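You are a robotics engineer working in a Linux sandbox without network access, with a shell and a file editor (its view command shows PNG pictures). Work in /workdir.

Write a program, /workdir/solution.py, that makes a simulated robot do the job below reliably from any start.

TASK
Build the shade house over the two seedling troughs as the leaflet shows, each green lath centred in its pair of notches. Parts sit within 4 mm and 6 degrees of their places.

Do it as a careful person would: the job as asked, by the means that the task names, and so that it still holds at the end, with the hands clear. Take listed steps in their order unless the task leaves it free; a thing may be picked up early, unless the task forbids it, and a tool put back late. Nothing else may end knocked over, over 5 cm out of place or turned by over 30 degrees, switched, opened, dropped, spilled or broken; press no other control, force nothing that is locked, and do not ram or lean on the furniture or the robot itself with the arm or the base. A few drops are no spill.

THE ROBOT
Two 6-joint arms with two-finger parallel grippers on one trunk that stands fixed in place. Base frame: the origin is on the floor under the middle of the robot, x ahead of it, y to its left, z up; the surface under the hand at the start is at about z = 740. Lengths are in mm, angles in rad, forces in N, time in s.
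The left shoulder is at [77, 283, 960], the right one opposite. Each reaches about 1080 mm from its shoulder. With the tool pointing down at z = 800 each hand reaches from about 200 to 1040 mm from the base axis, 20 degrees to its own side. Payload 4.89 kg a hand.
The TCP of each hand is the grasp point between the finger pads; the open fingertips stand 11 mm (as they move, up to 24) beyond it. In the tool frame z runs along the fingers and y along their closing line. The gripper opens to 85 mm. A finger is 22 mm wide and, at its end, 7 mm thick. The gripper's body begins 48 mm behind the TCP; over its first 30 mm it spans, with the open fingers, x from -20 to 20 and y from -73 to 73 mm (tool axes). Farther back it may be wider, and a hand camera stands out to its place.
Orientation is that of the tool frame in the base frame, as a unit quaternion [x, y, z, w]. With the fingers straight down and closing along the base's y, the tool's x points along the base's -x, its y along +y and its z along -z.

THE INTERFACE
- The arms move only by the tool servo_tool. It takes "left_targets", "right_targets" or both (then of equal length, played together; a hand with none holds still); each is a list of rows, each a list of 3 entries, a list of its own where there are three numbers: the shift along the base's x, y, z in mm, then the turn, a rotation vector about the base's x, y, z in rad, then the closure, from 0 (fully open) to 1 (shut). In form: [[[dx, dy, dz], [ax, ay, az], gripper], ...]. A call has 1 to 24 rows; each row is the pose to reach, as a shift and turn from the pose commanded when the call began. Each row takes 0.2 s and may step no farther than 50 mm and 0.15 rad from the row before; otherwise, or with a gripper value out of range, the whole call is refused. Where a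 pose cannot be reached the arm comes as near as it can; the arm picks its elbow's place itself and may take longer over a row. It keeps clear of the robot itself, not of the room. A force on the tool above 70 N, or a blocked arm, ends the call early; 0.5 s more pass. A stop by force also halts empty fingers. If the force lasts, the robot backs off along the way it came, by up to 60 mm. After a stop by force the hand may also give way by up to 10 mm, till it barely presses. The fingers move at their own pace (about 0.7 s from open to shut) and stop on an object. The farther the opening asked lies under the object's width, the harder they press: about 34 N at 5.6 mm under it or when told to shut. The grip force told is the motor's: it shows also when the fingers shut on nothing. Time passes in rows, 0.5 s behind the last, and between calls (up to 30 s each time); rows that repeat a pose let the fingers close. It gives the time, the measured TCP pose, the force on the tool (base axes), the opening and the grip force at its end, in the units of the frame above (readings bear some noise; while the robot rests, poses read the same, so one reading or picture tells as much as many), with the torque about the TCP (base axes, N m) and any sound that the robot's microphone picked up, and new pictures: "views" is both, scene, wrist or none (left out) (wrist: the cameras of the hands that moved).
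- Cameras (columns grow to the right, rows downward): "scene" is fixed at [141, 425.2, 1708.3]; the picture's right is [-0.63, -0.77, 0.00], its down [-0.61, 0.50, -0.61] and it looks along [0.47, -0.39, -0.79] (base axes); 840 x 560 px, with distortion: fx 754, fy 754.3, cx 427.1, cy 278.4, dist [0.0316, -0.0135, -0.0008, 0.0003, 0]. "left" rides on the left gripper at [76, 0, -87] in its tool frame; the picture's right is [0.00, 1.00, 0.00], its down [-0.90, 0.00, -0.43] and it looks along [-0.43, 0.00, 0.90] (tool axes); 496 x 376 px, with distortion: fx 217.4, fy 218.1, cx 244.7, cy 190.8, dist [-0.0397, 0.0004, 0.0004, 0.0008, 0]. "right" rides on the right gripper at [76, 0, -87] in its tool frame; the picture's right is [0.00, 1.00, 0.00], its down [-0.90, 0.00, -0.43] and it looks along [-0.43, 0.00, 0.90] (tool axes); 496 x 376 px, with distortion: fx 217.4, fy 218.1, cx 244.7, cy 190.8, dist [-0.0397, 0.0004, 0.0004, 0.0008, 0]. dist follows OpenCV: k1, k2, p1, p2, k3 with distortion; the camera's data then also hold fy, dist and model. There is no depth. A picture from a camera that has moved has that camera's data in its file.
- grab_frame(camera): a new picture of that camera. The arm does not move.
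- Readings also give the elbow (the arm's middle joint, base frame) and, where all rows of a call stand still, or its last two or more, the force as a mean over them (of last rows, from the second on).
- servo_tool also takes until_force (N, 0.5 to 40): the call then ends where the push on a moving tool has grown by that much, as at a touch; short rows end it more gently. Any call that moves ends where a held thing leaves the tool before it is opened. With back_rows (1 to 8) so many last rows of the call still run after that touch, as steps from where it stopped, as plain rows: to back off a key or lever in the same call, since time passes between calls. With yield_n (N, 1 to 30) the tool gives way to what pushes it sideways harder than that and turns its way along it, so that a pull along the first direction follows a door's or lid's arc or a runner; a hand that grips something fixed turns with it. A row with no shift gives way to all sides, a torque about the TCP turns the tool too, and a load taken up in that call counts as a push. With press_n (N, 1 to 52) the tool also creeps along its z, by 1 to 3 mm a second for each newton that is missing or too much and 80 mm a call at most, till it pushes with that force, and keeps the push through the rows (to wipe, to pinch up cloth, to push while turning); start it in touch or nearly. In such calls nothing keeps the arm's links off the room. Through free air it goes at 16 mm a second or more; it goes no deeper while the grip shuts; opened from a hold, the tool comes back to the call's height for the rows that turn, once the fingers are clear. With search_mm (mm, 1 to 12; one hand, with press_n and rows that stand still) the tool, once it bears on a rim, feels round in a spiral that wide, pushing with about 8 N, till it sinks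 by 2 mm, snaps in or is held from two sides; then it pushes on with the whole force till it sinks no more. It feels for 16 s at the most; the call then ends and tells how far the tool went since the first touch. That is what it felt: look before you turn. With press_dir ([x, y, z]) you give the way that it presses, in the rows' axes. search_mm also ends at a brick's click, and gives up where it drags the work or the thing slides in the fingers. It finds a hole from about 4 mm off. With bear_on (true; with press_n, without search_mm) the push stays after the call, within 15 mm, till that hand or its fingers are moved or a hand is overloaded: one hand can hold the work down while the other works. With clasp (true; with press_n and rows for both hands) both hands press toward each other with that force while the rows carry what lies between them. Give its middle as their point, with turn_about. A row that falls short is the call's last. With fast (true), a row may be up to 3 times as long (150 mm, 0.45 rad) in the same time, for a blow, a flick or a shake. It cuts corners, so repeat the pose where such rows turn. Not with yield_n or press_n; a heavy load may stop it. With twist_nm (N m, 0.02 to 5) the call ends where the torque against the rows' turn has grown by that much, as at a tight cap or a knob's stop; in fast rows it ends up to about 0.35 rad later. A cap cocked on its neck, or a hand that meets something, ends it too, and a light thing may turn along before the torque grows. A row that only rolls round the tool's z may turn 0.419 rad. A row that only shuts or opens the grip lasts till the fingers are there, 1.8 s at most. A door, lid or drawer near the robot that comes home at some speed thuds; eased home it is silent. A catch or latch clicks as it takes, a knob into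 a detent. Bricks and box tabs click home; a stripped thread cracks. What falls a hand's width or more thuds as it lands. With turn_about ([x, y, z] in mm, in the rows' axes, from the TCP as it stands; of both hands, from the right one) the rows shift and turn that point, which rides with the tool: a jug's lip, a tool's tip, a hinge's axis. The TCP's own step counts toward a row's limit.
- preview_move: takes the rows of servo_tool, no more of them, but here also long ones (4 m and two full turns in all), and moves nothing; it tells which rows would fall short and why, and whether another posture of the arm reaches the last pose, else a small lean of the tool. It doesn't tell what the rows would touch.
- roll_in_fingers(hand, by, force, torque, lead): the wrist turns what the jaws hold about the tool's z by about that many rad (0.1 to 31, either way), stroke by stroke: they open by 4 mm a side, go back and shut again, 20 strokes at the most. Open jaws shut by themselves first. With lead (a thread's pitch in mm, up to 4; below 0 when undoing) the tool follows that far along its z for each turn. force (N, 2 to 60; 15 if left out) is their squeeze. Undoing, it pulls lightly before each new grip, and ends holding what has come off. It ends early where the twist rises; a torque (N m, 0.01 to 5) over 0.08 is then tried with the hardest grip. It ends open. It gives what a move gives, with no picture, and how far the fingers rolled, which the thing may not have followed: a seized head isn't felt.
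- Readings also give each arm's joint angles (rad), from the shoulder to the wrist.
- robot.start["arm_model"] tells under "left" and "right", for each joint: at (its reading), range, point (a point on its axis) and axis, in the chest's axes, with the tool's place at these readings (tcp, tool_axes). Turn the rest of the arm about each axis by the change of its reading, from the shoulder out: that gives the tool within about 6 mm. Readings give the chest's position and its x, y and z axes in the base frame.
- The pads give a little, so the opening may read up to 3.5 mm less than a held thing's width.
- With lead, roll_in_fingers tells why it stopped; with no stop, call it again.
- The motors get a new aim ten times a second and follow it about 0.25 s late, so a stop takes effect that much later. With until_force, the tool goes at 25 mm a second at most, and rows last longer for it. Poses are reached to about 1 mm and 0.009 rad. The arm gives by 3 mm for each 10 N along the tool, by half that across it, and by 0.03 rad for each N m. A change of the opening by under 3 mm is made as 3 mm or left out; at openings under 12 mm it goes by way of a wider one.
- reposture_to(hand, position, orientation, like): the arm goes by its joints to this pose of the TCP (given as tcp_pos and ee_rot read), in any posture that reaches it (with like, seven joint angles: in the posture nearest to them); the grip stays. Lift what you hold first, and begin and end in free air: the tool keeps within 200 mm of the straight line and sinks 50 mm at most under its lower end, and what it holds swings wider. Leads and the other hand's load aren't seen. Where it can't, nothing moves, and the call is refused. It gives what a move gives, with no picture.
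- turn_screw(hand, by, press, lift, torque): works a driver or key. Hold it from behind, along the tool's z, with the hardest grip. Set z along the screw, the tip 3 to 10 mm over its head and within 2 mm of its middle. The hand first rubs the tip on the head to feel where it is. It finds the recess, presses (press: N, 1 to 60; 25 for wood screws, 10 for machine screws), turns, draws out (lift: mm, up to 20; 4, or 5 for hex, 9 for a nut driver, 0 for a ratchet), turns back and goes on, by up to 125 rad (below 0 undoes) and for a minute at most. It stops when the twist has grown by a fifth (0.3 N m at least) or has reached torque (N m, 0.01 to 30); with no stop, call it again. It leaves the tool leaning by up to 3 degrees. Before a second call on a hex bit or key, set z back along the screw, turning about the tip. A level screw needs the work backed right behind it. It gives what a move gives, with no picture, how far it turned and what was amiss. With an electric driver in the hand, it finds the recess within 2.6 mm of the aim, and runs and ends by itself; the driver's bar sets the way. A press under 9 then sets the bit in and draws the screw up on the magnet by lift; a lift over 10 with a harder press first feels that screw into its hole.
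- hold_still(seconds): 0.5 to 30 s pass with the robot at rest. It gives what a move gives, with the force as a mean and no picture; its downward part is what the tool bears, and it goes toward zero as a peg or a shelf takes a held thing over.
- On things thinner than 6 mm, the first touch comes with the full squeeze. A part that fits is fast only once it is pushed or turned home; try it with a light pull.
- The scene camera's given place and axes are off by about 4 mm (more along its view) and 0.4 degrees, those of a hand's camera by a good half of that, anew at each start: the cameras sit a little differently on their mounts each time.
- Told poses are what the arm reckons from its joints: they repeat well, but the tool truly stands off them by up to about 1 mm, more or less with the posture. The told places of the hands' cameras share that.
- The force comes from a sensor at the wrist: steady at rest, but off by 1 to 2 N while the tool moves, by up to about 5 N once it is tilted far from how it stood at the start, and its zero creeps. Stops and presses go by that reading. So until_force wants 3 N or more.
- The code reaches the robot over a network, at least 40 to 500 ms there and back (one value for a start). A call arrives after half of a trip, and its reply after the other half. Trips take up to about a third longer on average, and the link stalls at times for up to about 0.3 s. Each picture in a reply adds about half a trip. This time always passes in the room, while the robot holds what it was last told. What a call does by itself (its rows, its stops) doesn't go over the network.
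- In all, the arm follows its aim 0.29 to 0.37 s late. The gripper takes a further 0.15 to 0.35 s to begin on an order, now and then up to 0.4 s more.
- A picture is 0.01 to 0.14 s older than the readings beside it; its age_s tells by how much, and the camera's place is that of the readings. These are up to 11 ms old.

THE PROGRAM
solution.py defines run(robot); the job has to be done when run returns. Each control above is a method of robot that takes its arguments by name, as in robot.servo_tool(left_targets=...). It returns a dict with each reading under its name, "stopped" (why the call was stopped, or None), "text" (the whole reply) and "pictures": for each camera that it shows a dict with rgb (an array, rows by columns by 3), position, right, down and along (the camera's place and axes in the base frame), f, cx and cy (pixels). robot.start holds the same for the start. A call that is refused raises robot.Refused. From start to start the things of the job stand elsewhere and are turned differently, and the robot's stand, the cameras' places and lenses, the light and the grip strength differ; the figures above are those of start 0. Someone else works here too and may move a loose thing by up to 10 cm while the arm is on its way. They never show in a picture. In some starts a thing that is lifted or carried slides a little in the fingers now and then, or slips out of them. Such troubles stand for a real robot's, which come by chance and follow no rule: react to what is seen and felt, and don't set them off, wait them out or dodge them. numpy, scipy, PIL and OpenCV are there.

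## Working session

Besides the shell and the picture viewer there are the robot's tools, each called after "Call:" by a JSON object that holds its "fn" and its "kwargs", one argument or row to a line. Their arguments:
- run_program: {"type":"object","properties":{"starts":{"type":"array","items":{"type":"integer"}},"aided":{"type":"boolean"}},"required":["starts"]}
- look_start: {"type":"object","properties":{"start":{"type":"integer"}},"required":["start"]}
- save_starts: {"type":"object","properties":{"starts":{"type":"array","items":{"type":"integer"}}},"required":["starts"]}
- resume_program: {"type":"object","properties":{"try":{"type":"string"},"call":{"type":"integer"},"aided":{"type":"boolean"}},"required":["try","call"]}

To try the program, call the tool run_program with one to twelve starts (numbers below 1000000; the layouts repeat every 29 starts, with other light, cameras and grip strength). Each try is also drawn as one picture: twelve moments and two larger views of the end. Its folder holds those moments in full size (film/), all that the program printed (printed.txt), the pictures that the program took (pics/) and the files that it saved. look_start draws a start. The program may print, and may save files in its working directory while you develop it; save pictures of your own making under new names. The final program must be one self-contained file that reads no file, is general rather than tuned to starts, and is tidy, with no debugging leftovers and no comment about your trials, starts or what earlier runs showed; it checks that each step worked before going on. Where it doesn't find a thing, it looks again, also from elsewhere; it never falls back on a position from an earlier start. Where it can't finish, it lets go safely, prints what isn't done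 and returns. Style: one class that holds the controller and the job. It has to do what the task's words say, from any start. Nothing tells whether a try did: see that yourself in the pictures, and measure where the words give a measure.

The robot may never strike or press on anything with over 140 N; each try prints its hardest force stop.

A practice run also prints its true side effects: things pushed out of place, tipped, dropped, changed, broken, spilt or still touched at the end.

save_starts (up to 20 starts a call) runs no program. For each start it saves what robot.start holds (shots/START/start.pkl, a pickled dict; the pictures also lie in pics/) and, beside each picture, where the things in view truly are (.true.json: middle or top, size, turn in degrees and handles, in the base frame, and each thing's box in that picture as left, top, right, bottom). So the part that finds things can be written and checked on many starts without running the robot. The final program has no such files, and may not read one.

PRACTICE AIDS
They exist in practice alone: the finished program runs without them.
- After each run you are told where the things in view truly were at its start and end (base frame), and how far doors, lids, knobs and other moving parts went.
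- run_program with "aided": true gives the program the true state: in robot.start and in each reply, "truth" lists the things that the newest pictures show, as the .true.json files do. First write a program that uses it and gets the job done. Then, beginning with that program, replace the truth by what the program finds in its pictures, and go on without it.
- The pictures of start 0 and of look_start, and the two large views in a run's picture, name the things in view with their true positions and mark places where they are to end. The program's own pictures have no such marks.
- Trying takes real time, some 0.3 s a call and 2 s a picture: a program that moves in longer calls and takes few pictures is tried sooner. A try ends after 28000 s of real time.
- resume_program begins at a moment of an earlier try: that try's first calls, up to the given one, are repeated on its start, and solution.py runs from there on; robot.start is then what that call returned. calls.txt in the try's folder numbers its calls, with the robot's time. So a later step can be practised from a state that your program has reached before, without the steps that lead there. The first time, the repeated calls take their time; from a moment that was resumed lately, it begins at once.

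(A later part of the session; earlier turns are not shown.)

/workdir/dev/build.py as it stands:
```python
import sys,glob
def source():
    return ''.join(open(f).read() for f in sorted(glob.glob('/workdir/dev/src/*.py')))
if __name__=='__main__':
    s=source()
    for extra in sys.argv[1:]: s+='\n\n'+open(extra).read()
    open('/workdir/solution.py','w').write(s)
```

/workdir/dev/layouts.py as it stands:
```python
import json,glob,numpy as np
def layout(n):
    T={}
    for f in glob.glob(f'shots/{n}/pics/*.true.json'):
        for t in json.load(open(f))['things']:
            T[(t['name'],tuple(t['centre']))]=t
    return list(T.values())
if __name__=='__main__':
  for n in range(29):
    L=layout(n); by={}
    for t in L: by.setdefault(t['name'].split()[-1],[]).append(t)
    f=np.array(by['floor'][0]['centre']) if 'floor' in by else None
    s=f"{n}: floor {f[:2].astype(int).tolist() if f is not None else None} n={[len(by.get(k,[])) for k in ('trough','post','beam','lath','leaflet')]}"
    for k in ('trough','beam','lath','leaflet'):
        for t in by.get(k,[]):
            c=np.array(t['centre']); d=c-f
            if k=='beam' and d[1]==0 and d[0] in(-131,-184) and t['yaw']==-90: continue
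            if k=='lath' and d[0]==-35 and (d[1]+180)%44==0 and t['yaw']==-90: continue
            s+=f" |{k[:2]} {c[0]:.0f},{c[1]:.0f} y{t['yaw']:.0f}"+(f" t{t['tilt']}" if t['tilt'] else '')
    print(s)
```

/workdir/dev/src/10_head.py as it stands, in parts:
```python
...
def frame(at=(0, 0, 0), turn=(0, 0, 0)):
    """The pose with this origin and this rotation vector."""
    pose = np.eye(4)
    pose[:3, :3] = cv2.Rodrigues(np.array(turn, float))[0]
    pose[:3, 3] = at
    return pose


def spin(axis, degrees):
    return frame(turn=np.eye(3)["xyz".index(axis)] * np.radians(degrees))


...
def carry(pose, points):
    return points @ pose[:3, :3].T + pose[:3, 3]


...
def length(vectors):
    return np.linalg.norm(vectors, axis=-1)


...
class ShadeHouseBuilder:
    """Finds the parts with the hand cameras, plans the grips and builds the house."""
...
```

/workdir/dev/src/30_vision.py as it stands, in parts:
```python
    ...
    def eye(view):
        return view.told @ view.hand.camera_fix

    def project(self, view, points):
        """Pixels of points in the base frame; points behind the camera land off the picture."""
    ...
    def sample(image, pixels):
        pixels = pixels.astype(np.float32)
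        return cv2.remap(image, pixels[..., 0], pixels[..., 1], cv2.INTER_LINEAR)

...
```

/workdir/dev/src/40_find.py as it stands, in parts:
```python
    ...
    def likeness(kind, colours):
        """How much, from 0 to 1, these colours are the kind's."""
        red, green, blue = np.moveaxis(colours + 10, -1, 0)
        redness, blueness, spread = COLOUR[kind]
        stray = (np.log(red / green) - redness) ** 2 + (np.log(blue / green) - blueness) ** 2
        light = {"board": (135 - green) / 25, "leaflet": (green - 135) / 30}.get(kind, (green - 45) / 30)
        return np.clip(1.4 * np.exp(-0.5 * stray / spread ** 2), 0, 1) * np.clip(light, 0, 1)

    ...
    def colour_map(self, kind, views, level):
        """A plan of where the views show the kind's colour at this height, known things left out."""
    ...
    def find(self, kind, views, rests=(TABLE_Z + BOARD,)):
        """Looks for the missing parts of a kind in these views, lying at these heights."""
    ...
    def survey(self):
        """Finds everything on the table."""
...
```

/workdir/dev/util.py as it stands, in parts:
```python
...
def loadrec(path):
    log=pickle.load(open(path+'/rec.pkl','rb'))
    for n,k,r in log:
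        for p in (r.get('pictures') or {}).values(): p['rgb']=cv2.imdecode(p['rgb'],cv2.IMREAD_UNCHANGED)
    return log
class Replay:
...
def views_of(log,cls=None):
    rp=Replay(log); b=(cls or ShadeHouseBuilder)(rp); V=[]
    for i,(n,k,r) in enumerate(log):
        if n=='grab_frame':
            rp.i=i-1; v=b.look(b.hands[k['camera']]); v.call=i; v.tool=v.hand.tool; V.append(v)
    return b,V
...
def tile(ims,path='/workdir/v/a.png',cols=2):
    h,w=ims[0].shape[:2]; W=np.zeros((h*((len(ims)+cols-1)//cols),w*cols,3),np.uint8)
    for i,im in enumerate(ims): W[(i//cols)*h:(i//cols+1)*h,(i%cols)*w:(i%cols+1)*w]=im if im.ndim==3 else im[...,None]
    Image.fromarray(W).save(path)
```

```bash
cd /workdir; cat > dev/calls.py <<'EOF'
from util import *
log=loadrec(sys.argv[1]); a=int(sys.argv[2]) if len(sys.argv)>2 else 0; z=int(sys.argv[3]) if len(sys.argv)>3 else 9999
for i,(n,k,r) in enumerate(log):
    if not a<=i<=z: continue
    if n=='grab_frame': print(i,'PIC',k['camera']); continue
    if n=='start': print(r['left_tcp_pos'],r['right_tcp_pos']); continue
    h='left' if 'left_targets' in k else 'right'; rows=k[h+'_targets']
    R=Rotation.from_quat(r[h+'_ee_rot']).as_matrix()
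    print(i,r['time'],h[0],len(rows),np.round(rows[-1][0],1),'->',r[h+'_tcp_pos'],'z',R[:,2].round(2),'x',R[:2,0].round(1),'gap',r[h+'_finger_gap'],'F',r[h+'_wrist_force'],k.get('until_force',''),(r['stopped'] or '')[:int(sys.argv[4]) if len(sys.argv)>4 else 60])
EOF
python dev/calls.py runs/007_start37 0 40 300
```

```text
[497.4, 408.1, 1033.6] [544.8, -132.8, 1061.8]
1 1.6 l 1 [ 0.   0.  26.4] -> [497.3, 407.9, 1059.8] z [ 0.  0. -1.] x [-1. -0.] gap 85.2 F [0.7, 0.2, 0.2]  
2 2.7 r 1 [0. 0. 0.] -> [544.8, -132.8, 1061.8] z [ 0.  0. -1.] x [-1.  0.] gap 85.2 F [-0.1, 0.1, 0.0]  
3 5.0 r 8 [-144.8 -297.2    0. ] -> [399.9, -429.7, 1062.0] z [ 0.  0. -1.] x [-1.  0.] gap 85.2 F [-0.6, 0.3, -0.4]  
4 5.9 r 1 [ 0.1 -0.3 -2. ] -> [400.1, -430.0, 1059.7] z [ 0.  0. -1.] x [-1.  0.] gap 85.2 F [-0.6, 0.3, 0.0]  
5 6.9 l 1 [0.  0.  5.3] -> [497.3, 407.8, 1065.1] z [ 0.  0. -1.] x [-1. -0.] gap 85.2 F [0.6, 0.0, 0.4]  
6 10.3 l 9 [ 122.7 -377.8   -0.1] -> [620.2, 30.9, 1064.9] z [ 0. -0. -1.] x [-1. -0.] gap 85.2 F [0.1, 0.2, 0.4]  
7 12.2 l 1 [0. 0. 0.] -> [620.0, 30.0, 1065.1] z [ 0. -0. -1.] x [-1. -0.] gap 85.2 F [0.3, 0.4, 0.5]  
8 PIC left
9 16.8 l 19 [146.8 817.4   0. ] -> [738.4, 680.2, 1067.4] z [ 0.   -0.01 -1.  ] x [-1.  0.] gap 85.2 F [0.5, 0.1, -0.5]  stopped in row 18 (left hand): the arm was blocked; the commanded pose is now the measured one
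10 18.6 l 3 [-29.2 131.3   0. ] -> [738.6, 675.2, 1067.3] z [ 0.02  0.01 -1.  ] x [-1.  0.] gap 85.2 F [0.7, 0.6, -0.2]  stopped in row 3 (left hand): the arm was blocked (forearm on something outside); the commanded pose is now the measured one
11 20.7 l 4 [-85.2 101.6   0. ] -> [701.7, 705.6, 1068.1] z [ 0.17  0.1  -0.98] x [-1.  0.] gap 85.2 F [1.5, -0.8, 0.3]  stopped in row 4 (left hand): the arm was blocked; the commanded pose is now the measured one
12 22.5 l 5 [-99.8  39.2   0. ] -> [602.4, 741.9, 1068.8] z [ 0.5   0.32 -0.81] x [-0.9  0.1] gap 84.0 F [7.4, -9.9, -0.1]  
13 23.6 l 2 [ -0.5   2.9 -55.9] -> [600.0, 743.0, 1016.7] z [ 0.5   0.34 -0.8 ] x [-0.9  0.1] gap 85.2 F [1.8, -16.3, 6.5]  
14 24.5 l 1 [1.9 1.8 0. ] -> [600.5, 742.5, 1017.7] z [ 0.5   0.33 -0.8 ] x [-0.9  0.1] gap 85.2 F [-5.4, -25.9, 7.2]  
15 25.5 l 1 [ 1.4  2.3 -4.8] -> [600.7, 742.7, 1016.7] z [ 0.5   0.34 -0.8 ] x [-0.9  0.1] gap 85.2 F [-8.2, -33.3, 13.0]  
16 26.4 l 1 [ 0.   0.  27.6] -> [601.3, 742.2, 1029.5] z [ 0.51  0.29 -0.81] x [-0.9  0.1] gap 79.7 F [-7.6, -34.2, -12.9]  
17 27.5 l 5 [214.2  18.9  14.8] -> [609.2, 741.9, 1034.8] z [ 0.51  0.32 -0.8 ] x [-0.9  0. ] gap 84.9 F [5.6, -9.3, 1.1]  stopped in row 2 (left hand): the force on the tool passed its limit at 70 N (the readings are from after the stop); the commanded pose is now the measured one
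18 28.7 l 4 [151.2  -6.3   0. ] -> [671.1, 739.6, 1034.7] z [ 0.51  0.28 -0.81] x [-0.9  0.1] gap 85.2 F [3.1, -3.3, 0.0]  stopped in row 4 (left hand): the force on the tool passed its limit at 70 N (the readings are from after the stop); the commanded pose is now the measured one
19 29.6 l 1 [ 0.   0.  30.3] -> [670.5, 739.7, 1064.0] z [ 0.51  0.28 -0.81] x [-0.9  0.1] gap 85.2 F [3.3, -3.5, -1.0]  
20 31.6 l 6 [ 146.3 -192.3    1. ] -> [816.8, 546.9, 1065.0] z [ 0. -0. -1.] x [-1. -0.] gap 85.2 F [0.8, 0.2, 0.7]  
21 32.5 l 1 [0. 0. 0.] -> [816.6, 547.3, 1064.8] z [ 0. -0. -1.] x [-1. -0.] gap 85.2 F [0.3, 0.7, 0.6]  
22 PIC left
23 35.3 l 6 [-19.2 267.4   0. ] -> [807.2, 676.9, 1066.5] z [ 0.1   0.05 -0.99] x [-1.  0.] gap 85.2 F [1.1, -0.5, 0.5]  stopped in row 6 (left hand): the arm was blocked (forearm on something outside); the commanded pose is now the measured one
24 36.4 l 3 [-67.5 106.1   0. ] -> [794.2, 696.6, 1067.2] z [ 0.15  0.08 -0.99] x [-1.  0.] gap 85.2 F [1.9, -1.0, 0.2]  stopped in row 3 (left hand): the arm was blocked; the commanded pose is now the measured one
25 38.1 l 5 [-107.7   57.1    0. ] -> [691.4, 742.9, 1069.9] z [ 0.51  0.31 -0.8 ] x [-0.9  0.1] gap 80.3 F [19.5, -29.5, 2.1]  
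26 39.3 l 2 [ -4.9  10.8 -56.7] -> [683.2, 746.3, 1052.2] z [ 0.49  0.39 -0.78] x [-0.9  0.1] gap 85.2 F [1.5, -8.3, -1.0]  stopped in row 2 (left hand): the force on the tool passed its limit at 70 N (the readings are from after the stop); the commanded pose is now the measured one
27 40.4 l 5 [220.3  19.3   0. ] -> [706.2, 745.2, 1055.7] z [ 0.49  0.37 -0.79] x [-0.9  0.1] gap 84.9 F [2.7, -6.5, -1.7]  stopped in row 3 (left hand): the force on the tool passed its limit at 70 N (the readings are from after the stop); the commanded pose is now the measured one
28 41.4 l 4 [141.3  -3.1   0. ] -> [722.5, 744.7, 1058.0] z [ 0.5   0.36 -0.79] x [-0.9  0.1] gap 85.2 F [1.5, -6.2, -0.8]  stopped in row 3 (left hand): the force on the tool passed its limit at 70 N (the readings are from after the stop); the commanded pose is now the measured one
29 42.3 l 1 [0. 0. 4.] -> [722.2, 744.3, 1061.5] z [ 0.5   0.36 -0.79] x [-0.9  0.1] gap 85.2 F [3.4, -4.6, -1.9]  
30 44.3 l 6 [ 117.4 -207.3    0.5] -> [840.4, 536.8, 1061.6] z [ 0.2   0.03 -0.98] x [-1.  0.] gap 85.2 F [2.1, -1.4, 0.4]  
31 45.2 l 1 [0. 0. 0.] -> [839.7, 537.1, 1061.9] z [ 0.2   0.03 -0.98] x [-1.  0.] gap 85.2 F [1.8, -0.9, 0.4]  
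32 PIC left
33 49.8 l 17 [ 15.2 -43.3   0. ] -> [855.2, 493.6, 1062.1] z [ 0.03  0.26 -0.97] x [-0.1 -1. ] gap 85.2 F [0.9, -0.8, 1.0]  
34 51.3 l 4 [  -0.4    0.5 -135.5] -> [854.7, 494.0, 926.9] z [ 0.02  0.26 -0.97] x [-0.1 -1. ] gap 85.2 F [0.4, -1.5, 0.0]  
35 52.2 l 1 [0. 0. 0.] -> [854.7, 494.1, 926.8] z [ 0.02  0.26 -0.97] x [-0.1 -1. ] gap 85.2 F [0.6, -1.3, -0.1]  
36 PIC left
37 53.3 l 1 [ 0.   0.  25.6] -> [854.8, 494.2, 952.1] z [ 0.02  0.26 -0.97] x [-0.1 -1. ] gap 85.2 F [0.6, -1.2, 0.1]  
38 57.3 l 16 [ 9.4 13.8  0.6] -> [864.5, 508.4, 952.5] z [ 0.07  0.05 -1.  ] x [-1. -0.] gap 85.2 F [1.0, -0.2, 0.7]  
39 58.2 l 1 [0. 0. 0.] -> [864.5, 508.4, 952.5] z [ 0.07  0.05 -1.  ] x [-1. -0.] gap 85.2 F [0.9, 0.0, 0.4]  
40 PIC left
```

View /workdir/runs/007_start37/film.png

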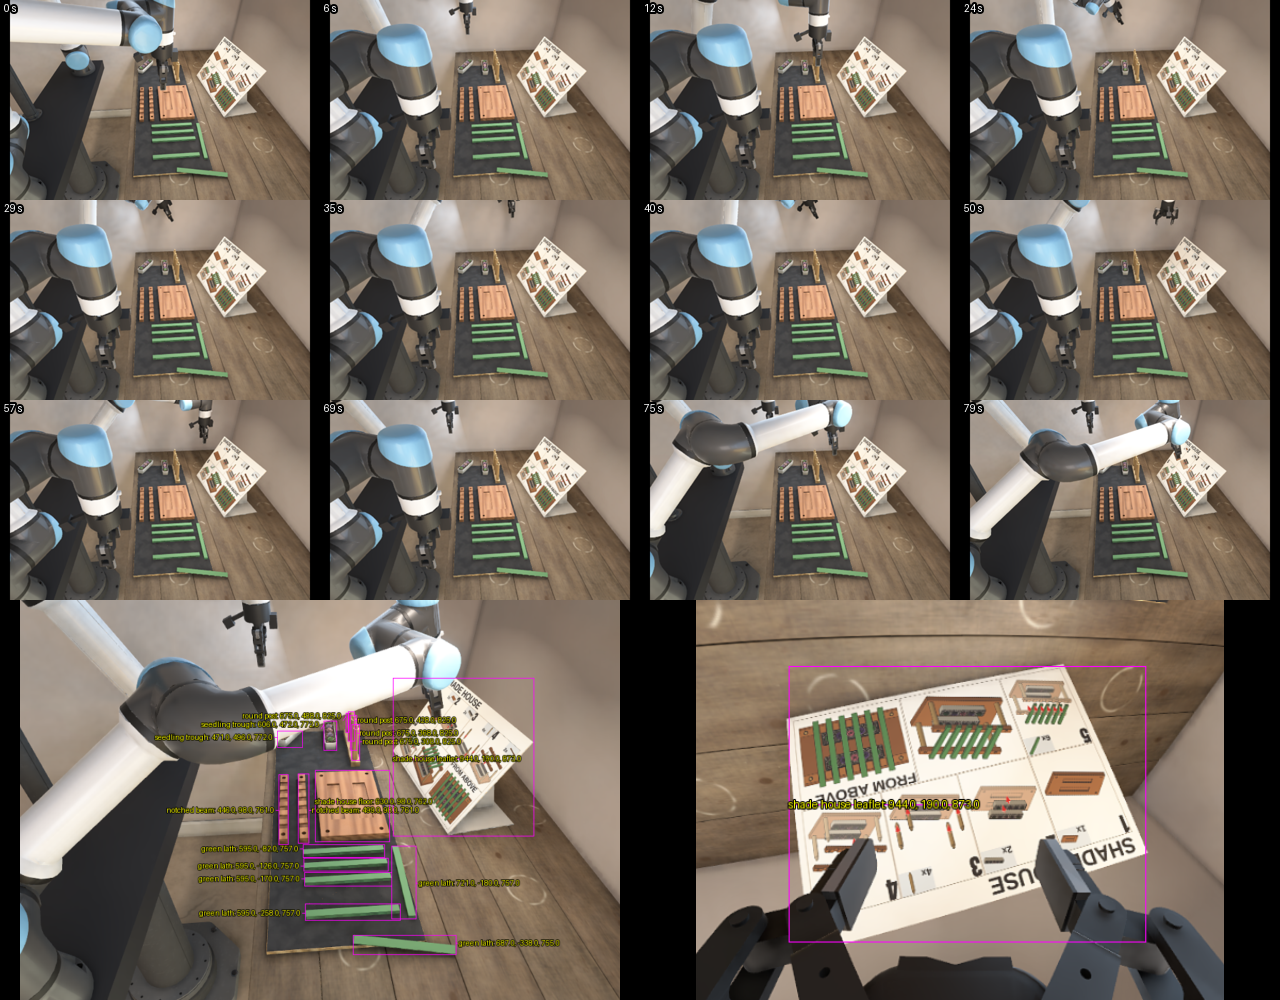

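```bash
cd /workdir; cat > dev/t5.py <<'EOF'
from util import *
for n in (37,46):
    b,V=views_of(loadrec(f'runs/007_start{n}'))
    b.find('floor',V[:1])
    if n==37:
        b.floor.pose=None
        m=b.colour_map('floor',V[:1],772)
        im=np.zeros((376,496,3),np.uint8); mm=(m.T*255).astype(np.uint8)
        tile([V[0].image.astype(np.uint8),(b.likeness('floor',V[0].image)*255).astype(np.uint8),cv2.resize(mm,(496,376))],cols=3)
        for p in ((120,130),(330,130),(450,300),(470,220)): c=V[0].image[p[1],p[0]]+10; print(c,np.log(c[0]/c[1]),np.log(c[2]/c[1]))
b=ShadeHouseBuilder(Replay(loadrec('runs/007_start46'))); b.survey()
EOF
cd dev; cd ..; PYTHONPATH=dev python dev/t5.py
```

```text
Traceback (most recent call last):
  File "/workdir/dev/t5.py", line 1, in <module>
    from util import *
  File "/workdir/dev/util.py", line 3, in <module>
    exec(source())
    ~~~~^^^^^^^^^^
  File "<string>", line 9, in <module>
ModuleNotFoundError: No module named 'cv2'
```

View /workdir/v/a.png

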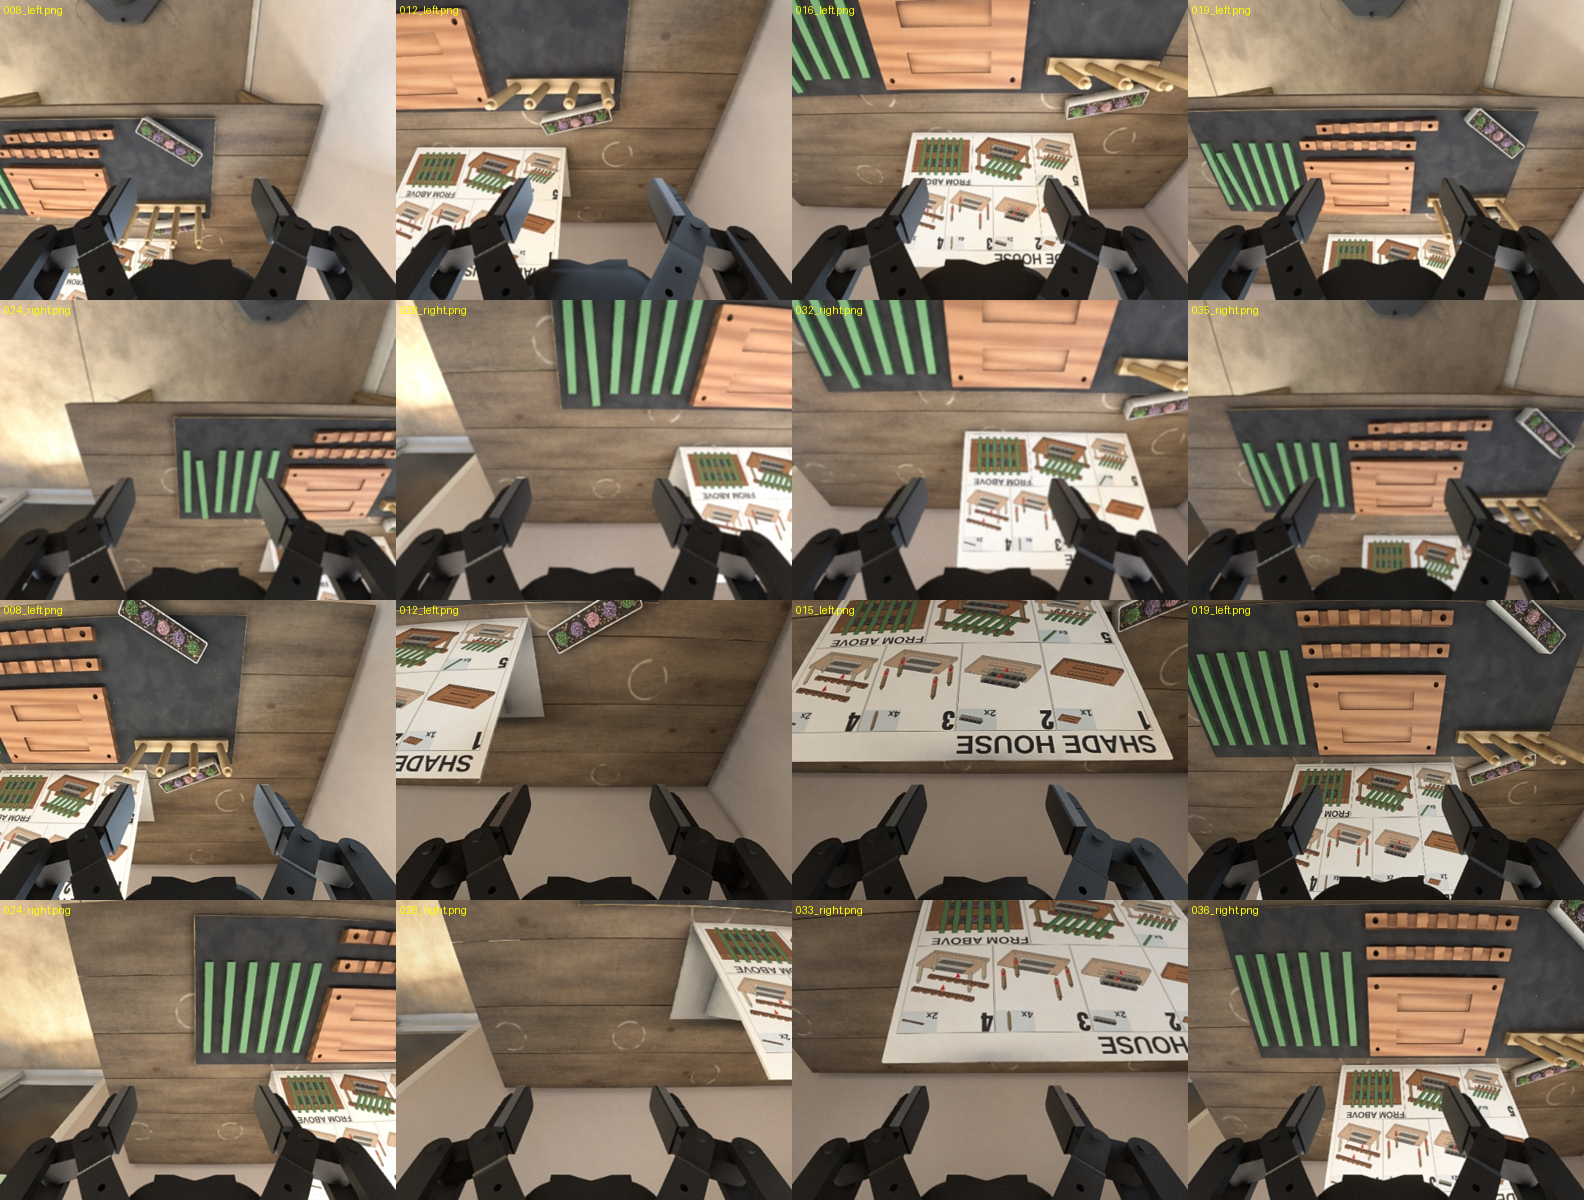

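```bash
cd /workdir; python dev/t5.py
```

```text
  judge floor 0.5 90 0.0 [523.   97.3 762.2]
  judge floor 1.0 194 0.28 [629.3  97.7 762.4]
  judge floor 0.58 58 0.73 [856.8 517.4 762. ]
[104.12  99.82  96.39] 0.042225048 -0.034925662
[253.95 193.3  151.99] 0.27289033 -0.24040785
[60.24 55.71 53.79] 0.07827384 -0.035066955
[178.01 142.71 107.85] 0.2210273 -0.28009427
  judge floor 0.49 95 0.62 [629.4 -48.2 762.1]
  judge floor 0.29 56 0.0 [524.7 -47.8 762. ]
  judge floor 0.23 44 0.42 [ 629.5 -208.7  762. ]
  judge floor 0.49 95 0.62 [629.4 -48.2 762.1]
  judge floor 0.29 56 0.0 [524.7 -47.8 762. ]
  judge floor 0.23 44 0.42 [ 629.5 -208.7  762. ]
  judge floor 0.7 213 0.83 [630.3 -48.2 762.2]
  judge floor 0.23 62 0.0 [524.2 -48.3 762. ]
  judge floor 0.32 93 0.45 [ 630.6 -208.6  762.1]
  judge leaflet 0.98 61 1.0 [916.6 -92.5 878. ]
  judge leaflet 0.47 3 1.0 [408.9 516.6 872. ]
  judge leaflet 0.27 22 1.0 [852.  112.1 872.4]
calibrated left 4 0.99 [630.05 -51.06 761.81]
calibrated right 4 1.0 [629.84 -51.79 761.64]
  judge leaflet 0.94 128 1.0 [916.8 -94.  872.8]
  judge leaflet 0.13 0 1.0 [405.7 622.6 870.8]
  judge leaflet 0.0 0 1.0 [320.2 332.5 871.1]
  judge post 0.46 190 0.81 [673.7 148.1 824.2]
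  judge post 0.44 144 0.86 [665.5 277.2 824.8]
  judge post 0.35 156 0.62 [667.2 137.  821.6]
  judge post 0.29 153 0.51 [668.2 125.7 824.6]
  judge post 0.73 267 0.85 [674.7 218.9 824.5]
  judge post 0.85 184 0.81 [674.6 339.1 824.1]
  judge post 0.35 85 0.62 [666.7 319.5 828.6]
  judge post 0.68 275 0.9 [674.7 158.5 825.8]
  judge post 0.34 149 0.71 [677.2 178.2 771.7]
  judge post 0.33 124 0.72 [680.6 255.6 747.7]
  judge post 0.34 107 0.61 [676.4 307.7 756.5]
  judge post 0.34 71 0.62 [690.7 369.8 758.6]
  judge post 0.4 136 0.57 [698.4 252.5 765.4]
  judge post 0.36 101 0.69 [694.  319.1 754.3]
  judge trough 0.9 467 0.82 [723.4 253.2 766.5]
  judge trough 0.95 280 0.71 [501.8 359.7 765.8]
  judge trough 0.17 94 0.43 [713.8 215.7 760.4]
  judge trough 0.04 12 0.51 [524.2 385.3 767.3]
  judge beam 0.79 1821 0.97 [498.9 -51.6 761. ]
  judge beam 0.49 1216 0.98 [500.3 -51.5 759.9]
  judge beam 0.44 1019 0.97 [497.3 -51.2 761.1]
  judge beam 0.8 1233 0.97 [498.8 -51.5 760.7]
  judge beam 0.77 1317 0.97 [431.2   9.  761.3]
  judge beam 0.45 827 0.97 [432.2   8.8 760.9]
  judge beam 0.52 873 0.97 [424.8   6.9 758.1]
  judge beam 0.74 881 0.97 [431.2   9.2 761.3]
  judge beam 0.39 740 0.57 [ 500.1 -197.9  764.2]
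  judge beam 0.34 633 0.58 [ 501.6 -198.6  763.7]
  judge beam 0.29 552 0.58 [ 501.3 -197.9  762.1]
  judge beam 0.38 532 0.57 [ 499.1 -201.2  761.4]
  judge beam 0.34 642 0.58 [498.8  94.  760.9]
  judge beam 0.22 435 0.57 [502.2  96.1 764. ]
  judge beam 0.22 401 0.58 [499.8  94.7 761.9]
  judge beam 0.36 486 0.57 [498.6  97.8 760.8]
  judge lath 0.98 803 1.0 [ 595.3 -231.9  756.4]
  judge lath 0.57 491 0.9 [ 595.5 -228.7  753.4]
  judge lath 0.98 810 1.0 [ 595.3 -276.   756.2]
  judge lath 0.74 557 1.0 [ 594.9 -276.7  757.8]
  judge lath 0.99 487 0.98 [ 594.8 -408.2  756.2]
  judge lath 0.8 415 0.98 [ 594.7 -408.3  756.4]
  judge lath 0.98 813 0.99 [ 595.5 -320.   756.3]
  judge lath 0.82 661 1.0 [ 595.1 -320.7  757.6]
  judge lath 0.98 716 0.98 [ 595.6 -364.1  756.3]
  judge lath 0.81 610 0.99 [ 595.5 -364.1  756.7]
  judge lath 0.74 265 0.95 [ 696.9 -501.3  747.3]
  judge lath 0.96 326 0.9 [ 696.4 -500.4  746.7]
  judge lath 0.29 184 0.62 [ 598.4 -383.3  758.1]
  judge lath 0.3 188 0.63 [ 593.5 -381.1  759.3]
  judge lath 0.26 210 0.57 [ 593.2 -338.3  759.3]
  judge lath 0.26 205 0.6 [ 592.5 -339.5  757.7]
  judge board 0.77 869 1.0 [573.9 -51.8 744.6]
  judge board 0.21 119 1.0 [541.6 387.1 746. ]
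  judge board 0.11 57 1.0 [417.1 128.7 746. ]
  judge rack 0.18 39 0.01 [ 480.5 -353.3  759.6]
  judge rack 0.96 303 0.94 [674.7 249.1 759.7]
```

```bash
cd /workdir; cat > dev/t6.py <<'EOF'
from util import *
ims=[]
for n,f in ((11,(780,-2)),(20,(680,-52)),(21,(730,98)),(4,(580,48))):
    b,V=views_of(loadrec(f'runs/006_start{n}'))
    X,Y=np.arange(-350,650,2.5),np.arange(-850,850,2.5)
    g=np.stack(np.meshgrid(X+f[0],Y+f[1],[740.]),-1)[:,:,0]
    T=0;W=0
    for v in V:
        p=b.project(v,g); w=b.sample(v.clear,p)*(400/length(g-b.eye(v)[:3,3]))**8; T=T+w[...,None]*b.sample(v.image,p); W=W+w
    im=np.ascontiguousarray((T/(W[...,None]+1e-9)).astype(np.uint8).transpose(1,0,2))
    for y in (-700,700): cv2.line(im,(int((y+850)/2.5),0),(int((y+850)/2.5),399),(255,0,0),1)
    for x in (-250,450): cv2.line(im,(0,int((x+350)/2.5)),(679,int((x+350)/2.5)),(255,0,0),1)
    ims.append(im)
tile(ims)
b,V=views_of(loadrec('runs/007_start37'))
b.floor.pose=frame((629.3,97.7,762.4))@spin('z',90)
p=b.project(V[0],carry(b.floor.pose,np.linspace((-100,0,0),(100,0,0),6)))[:,None]; print(b.sample(V[0].image,p)[:,0])
EOF
python dev/t6.py
```

```text
[[254.98 202.92 154.25]
 [254.92 208.86 163.69]
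 [254.9  209.92 161.95]
 [254.74 216.65 169.32]
 [254.52 219.57 172.93]
 [254.38 220.65 174.27]]
```

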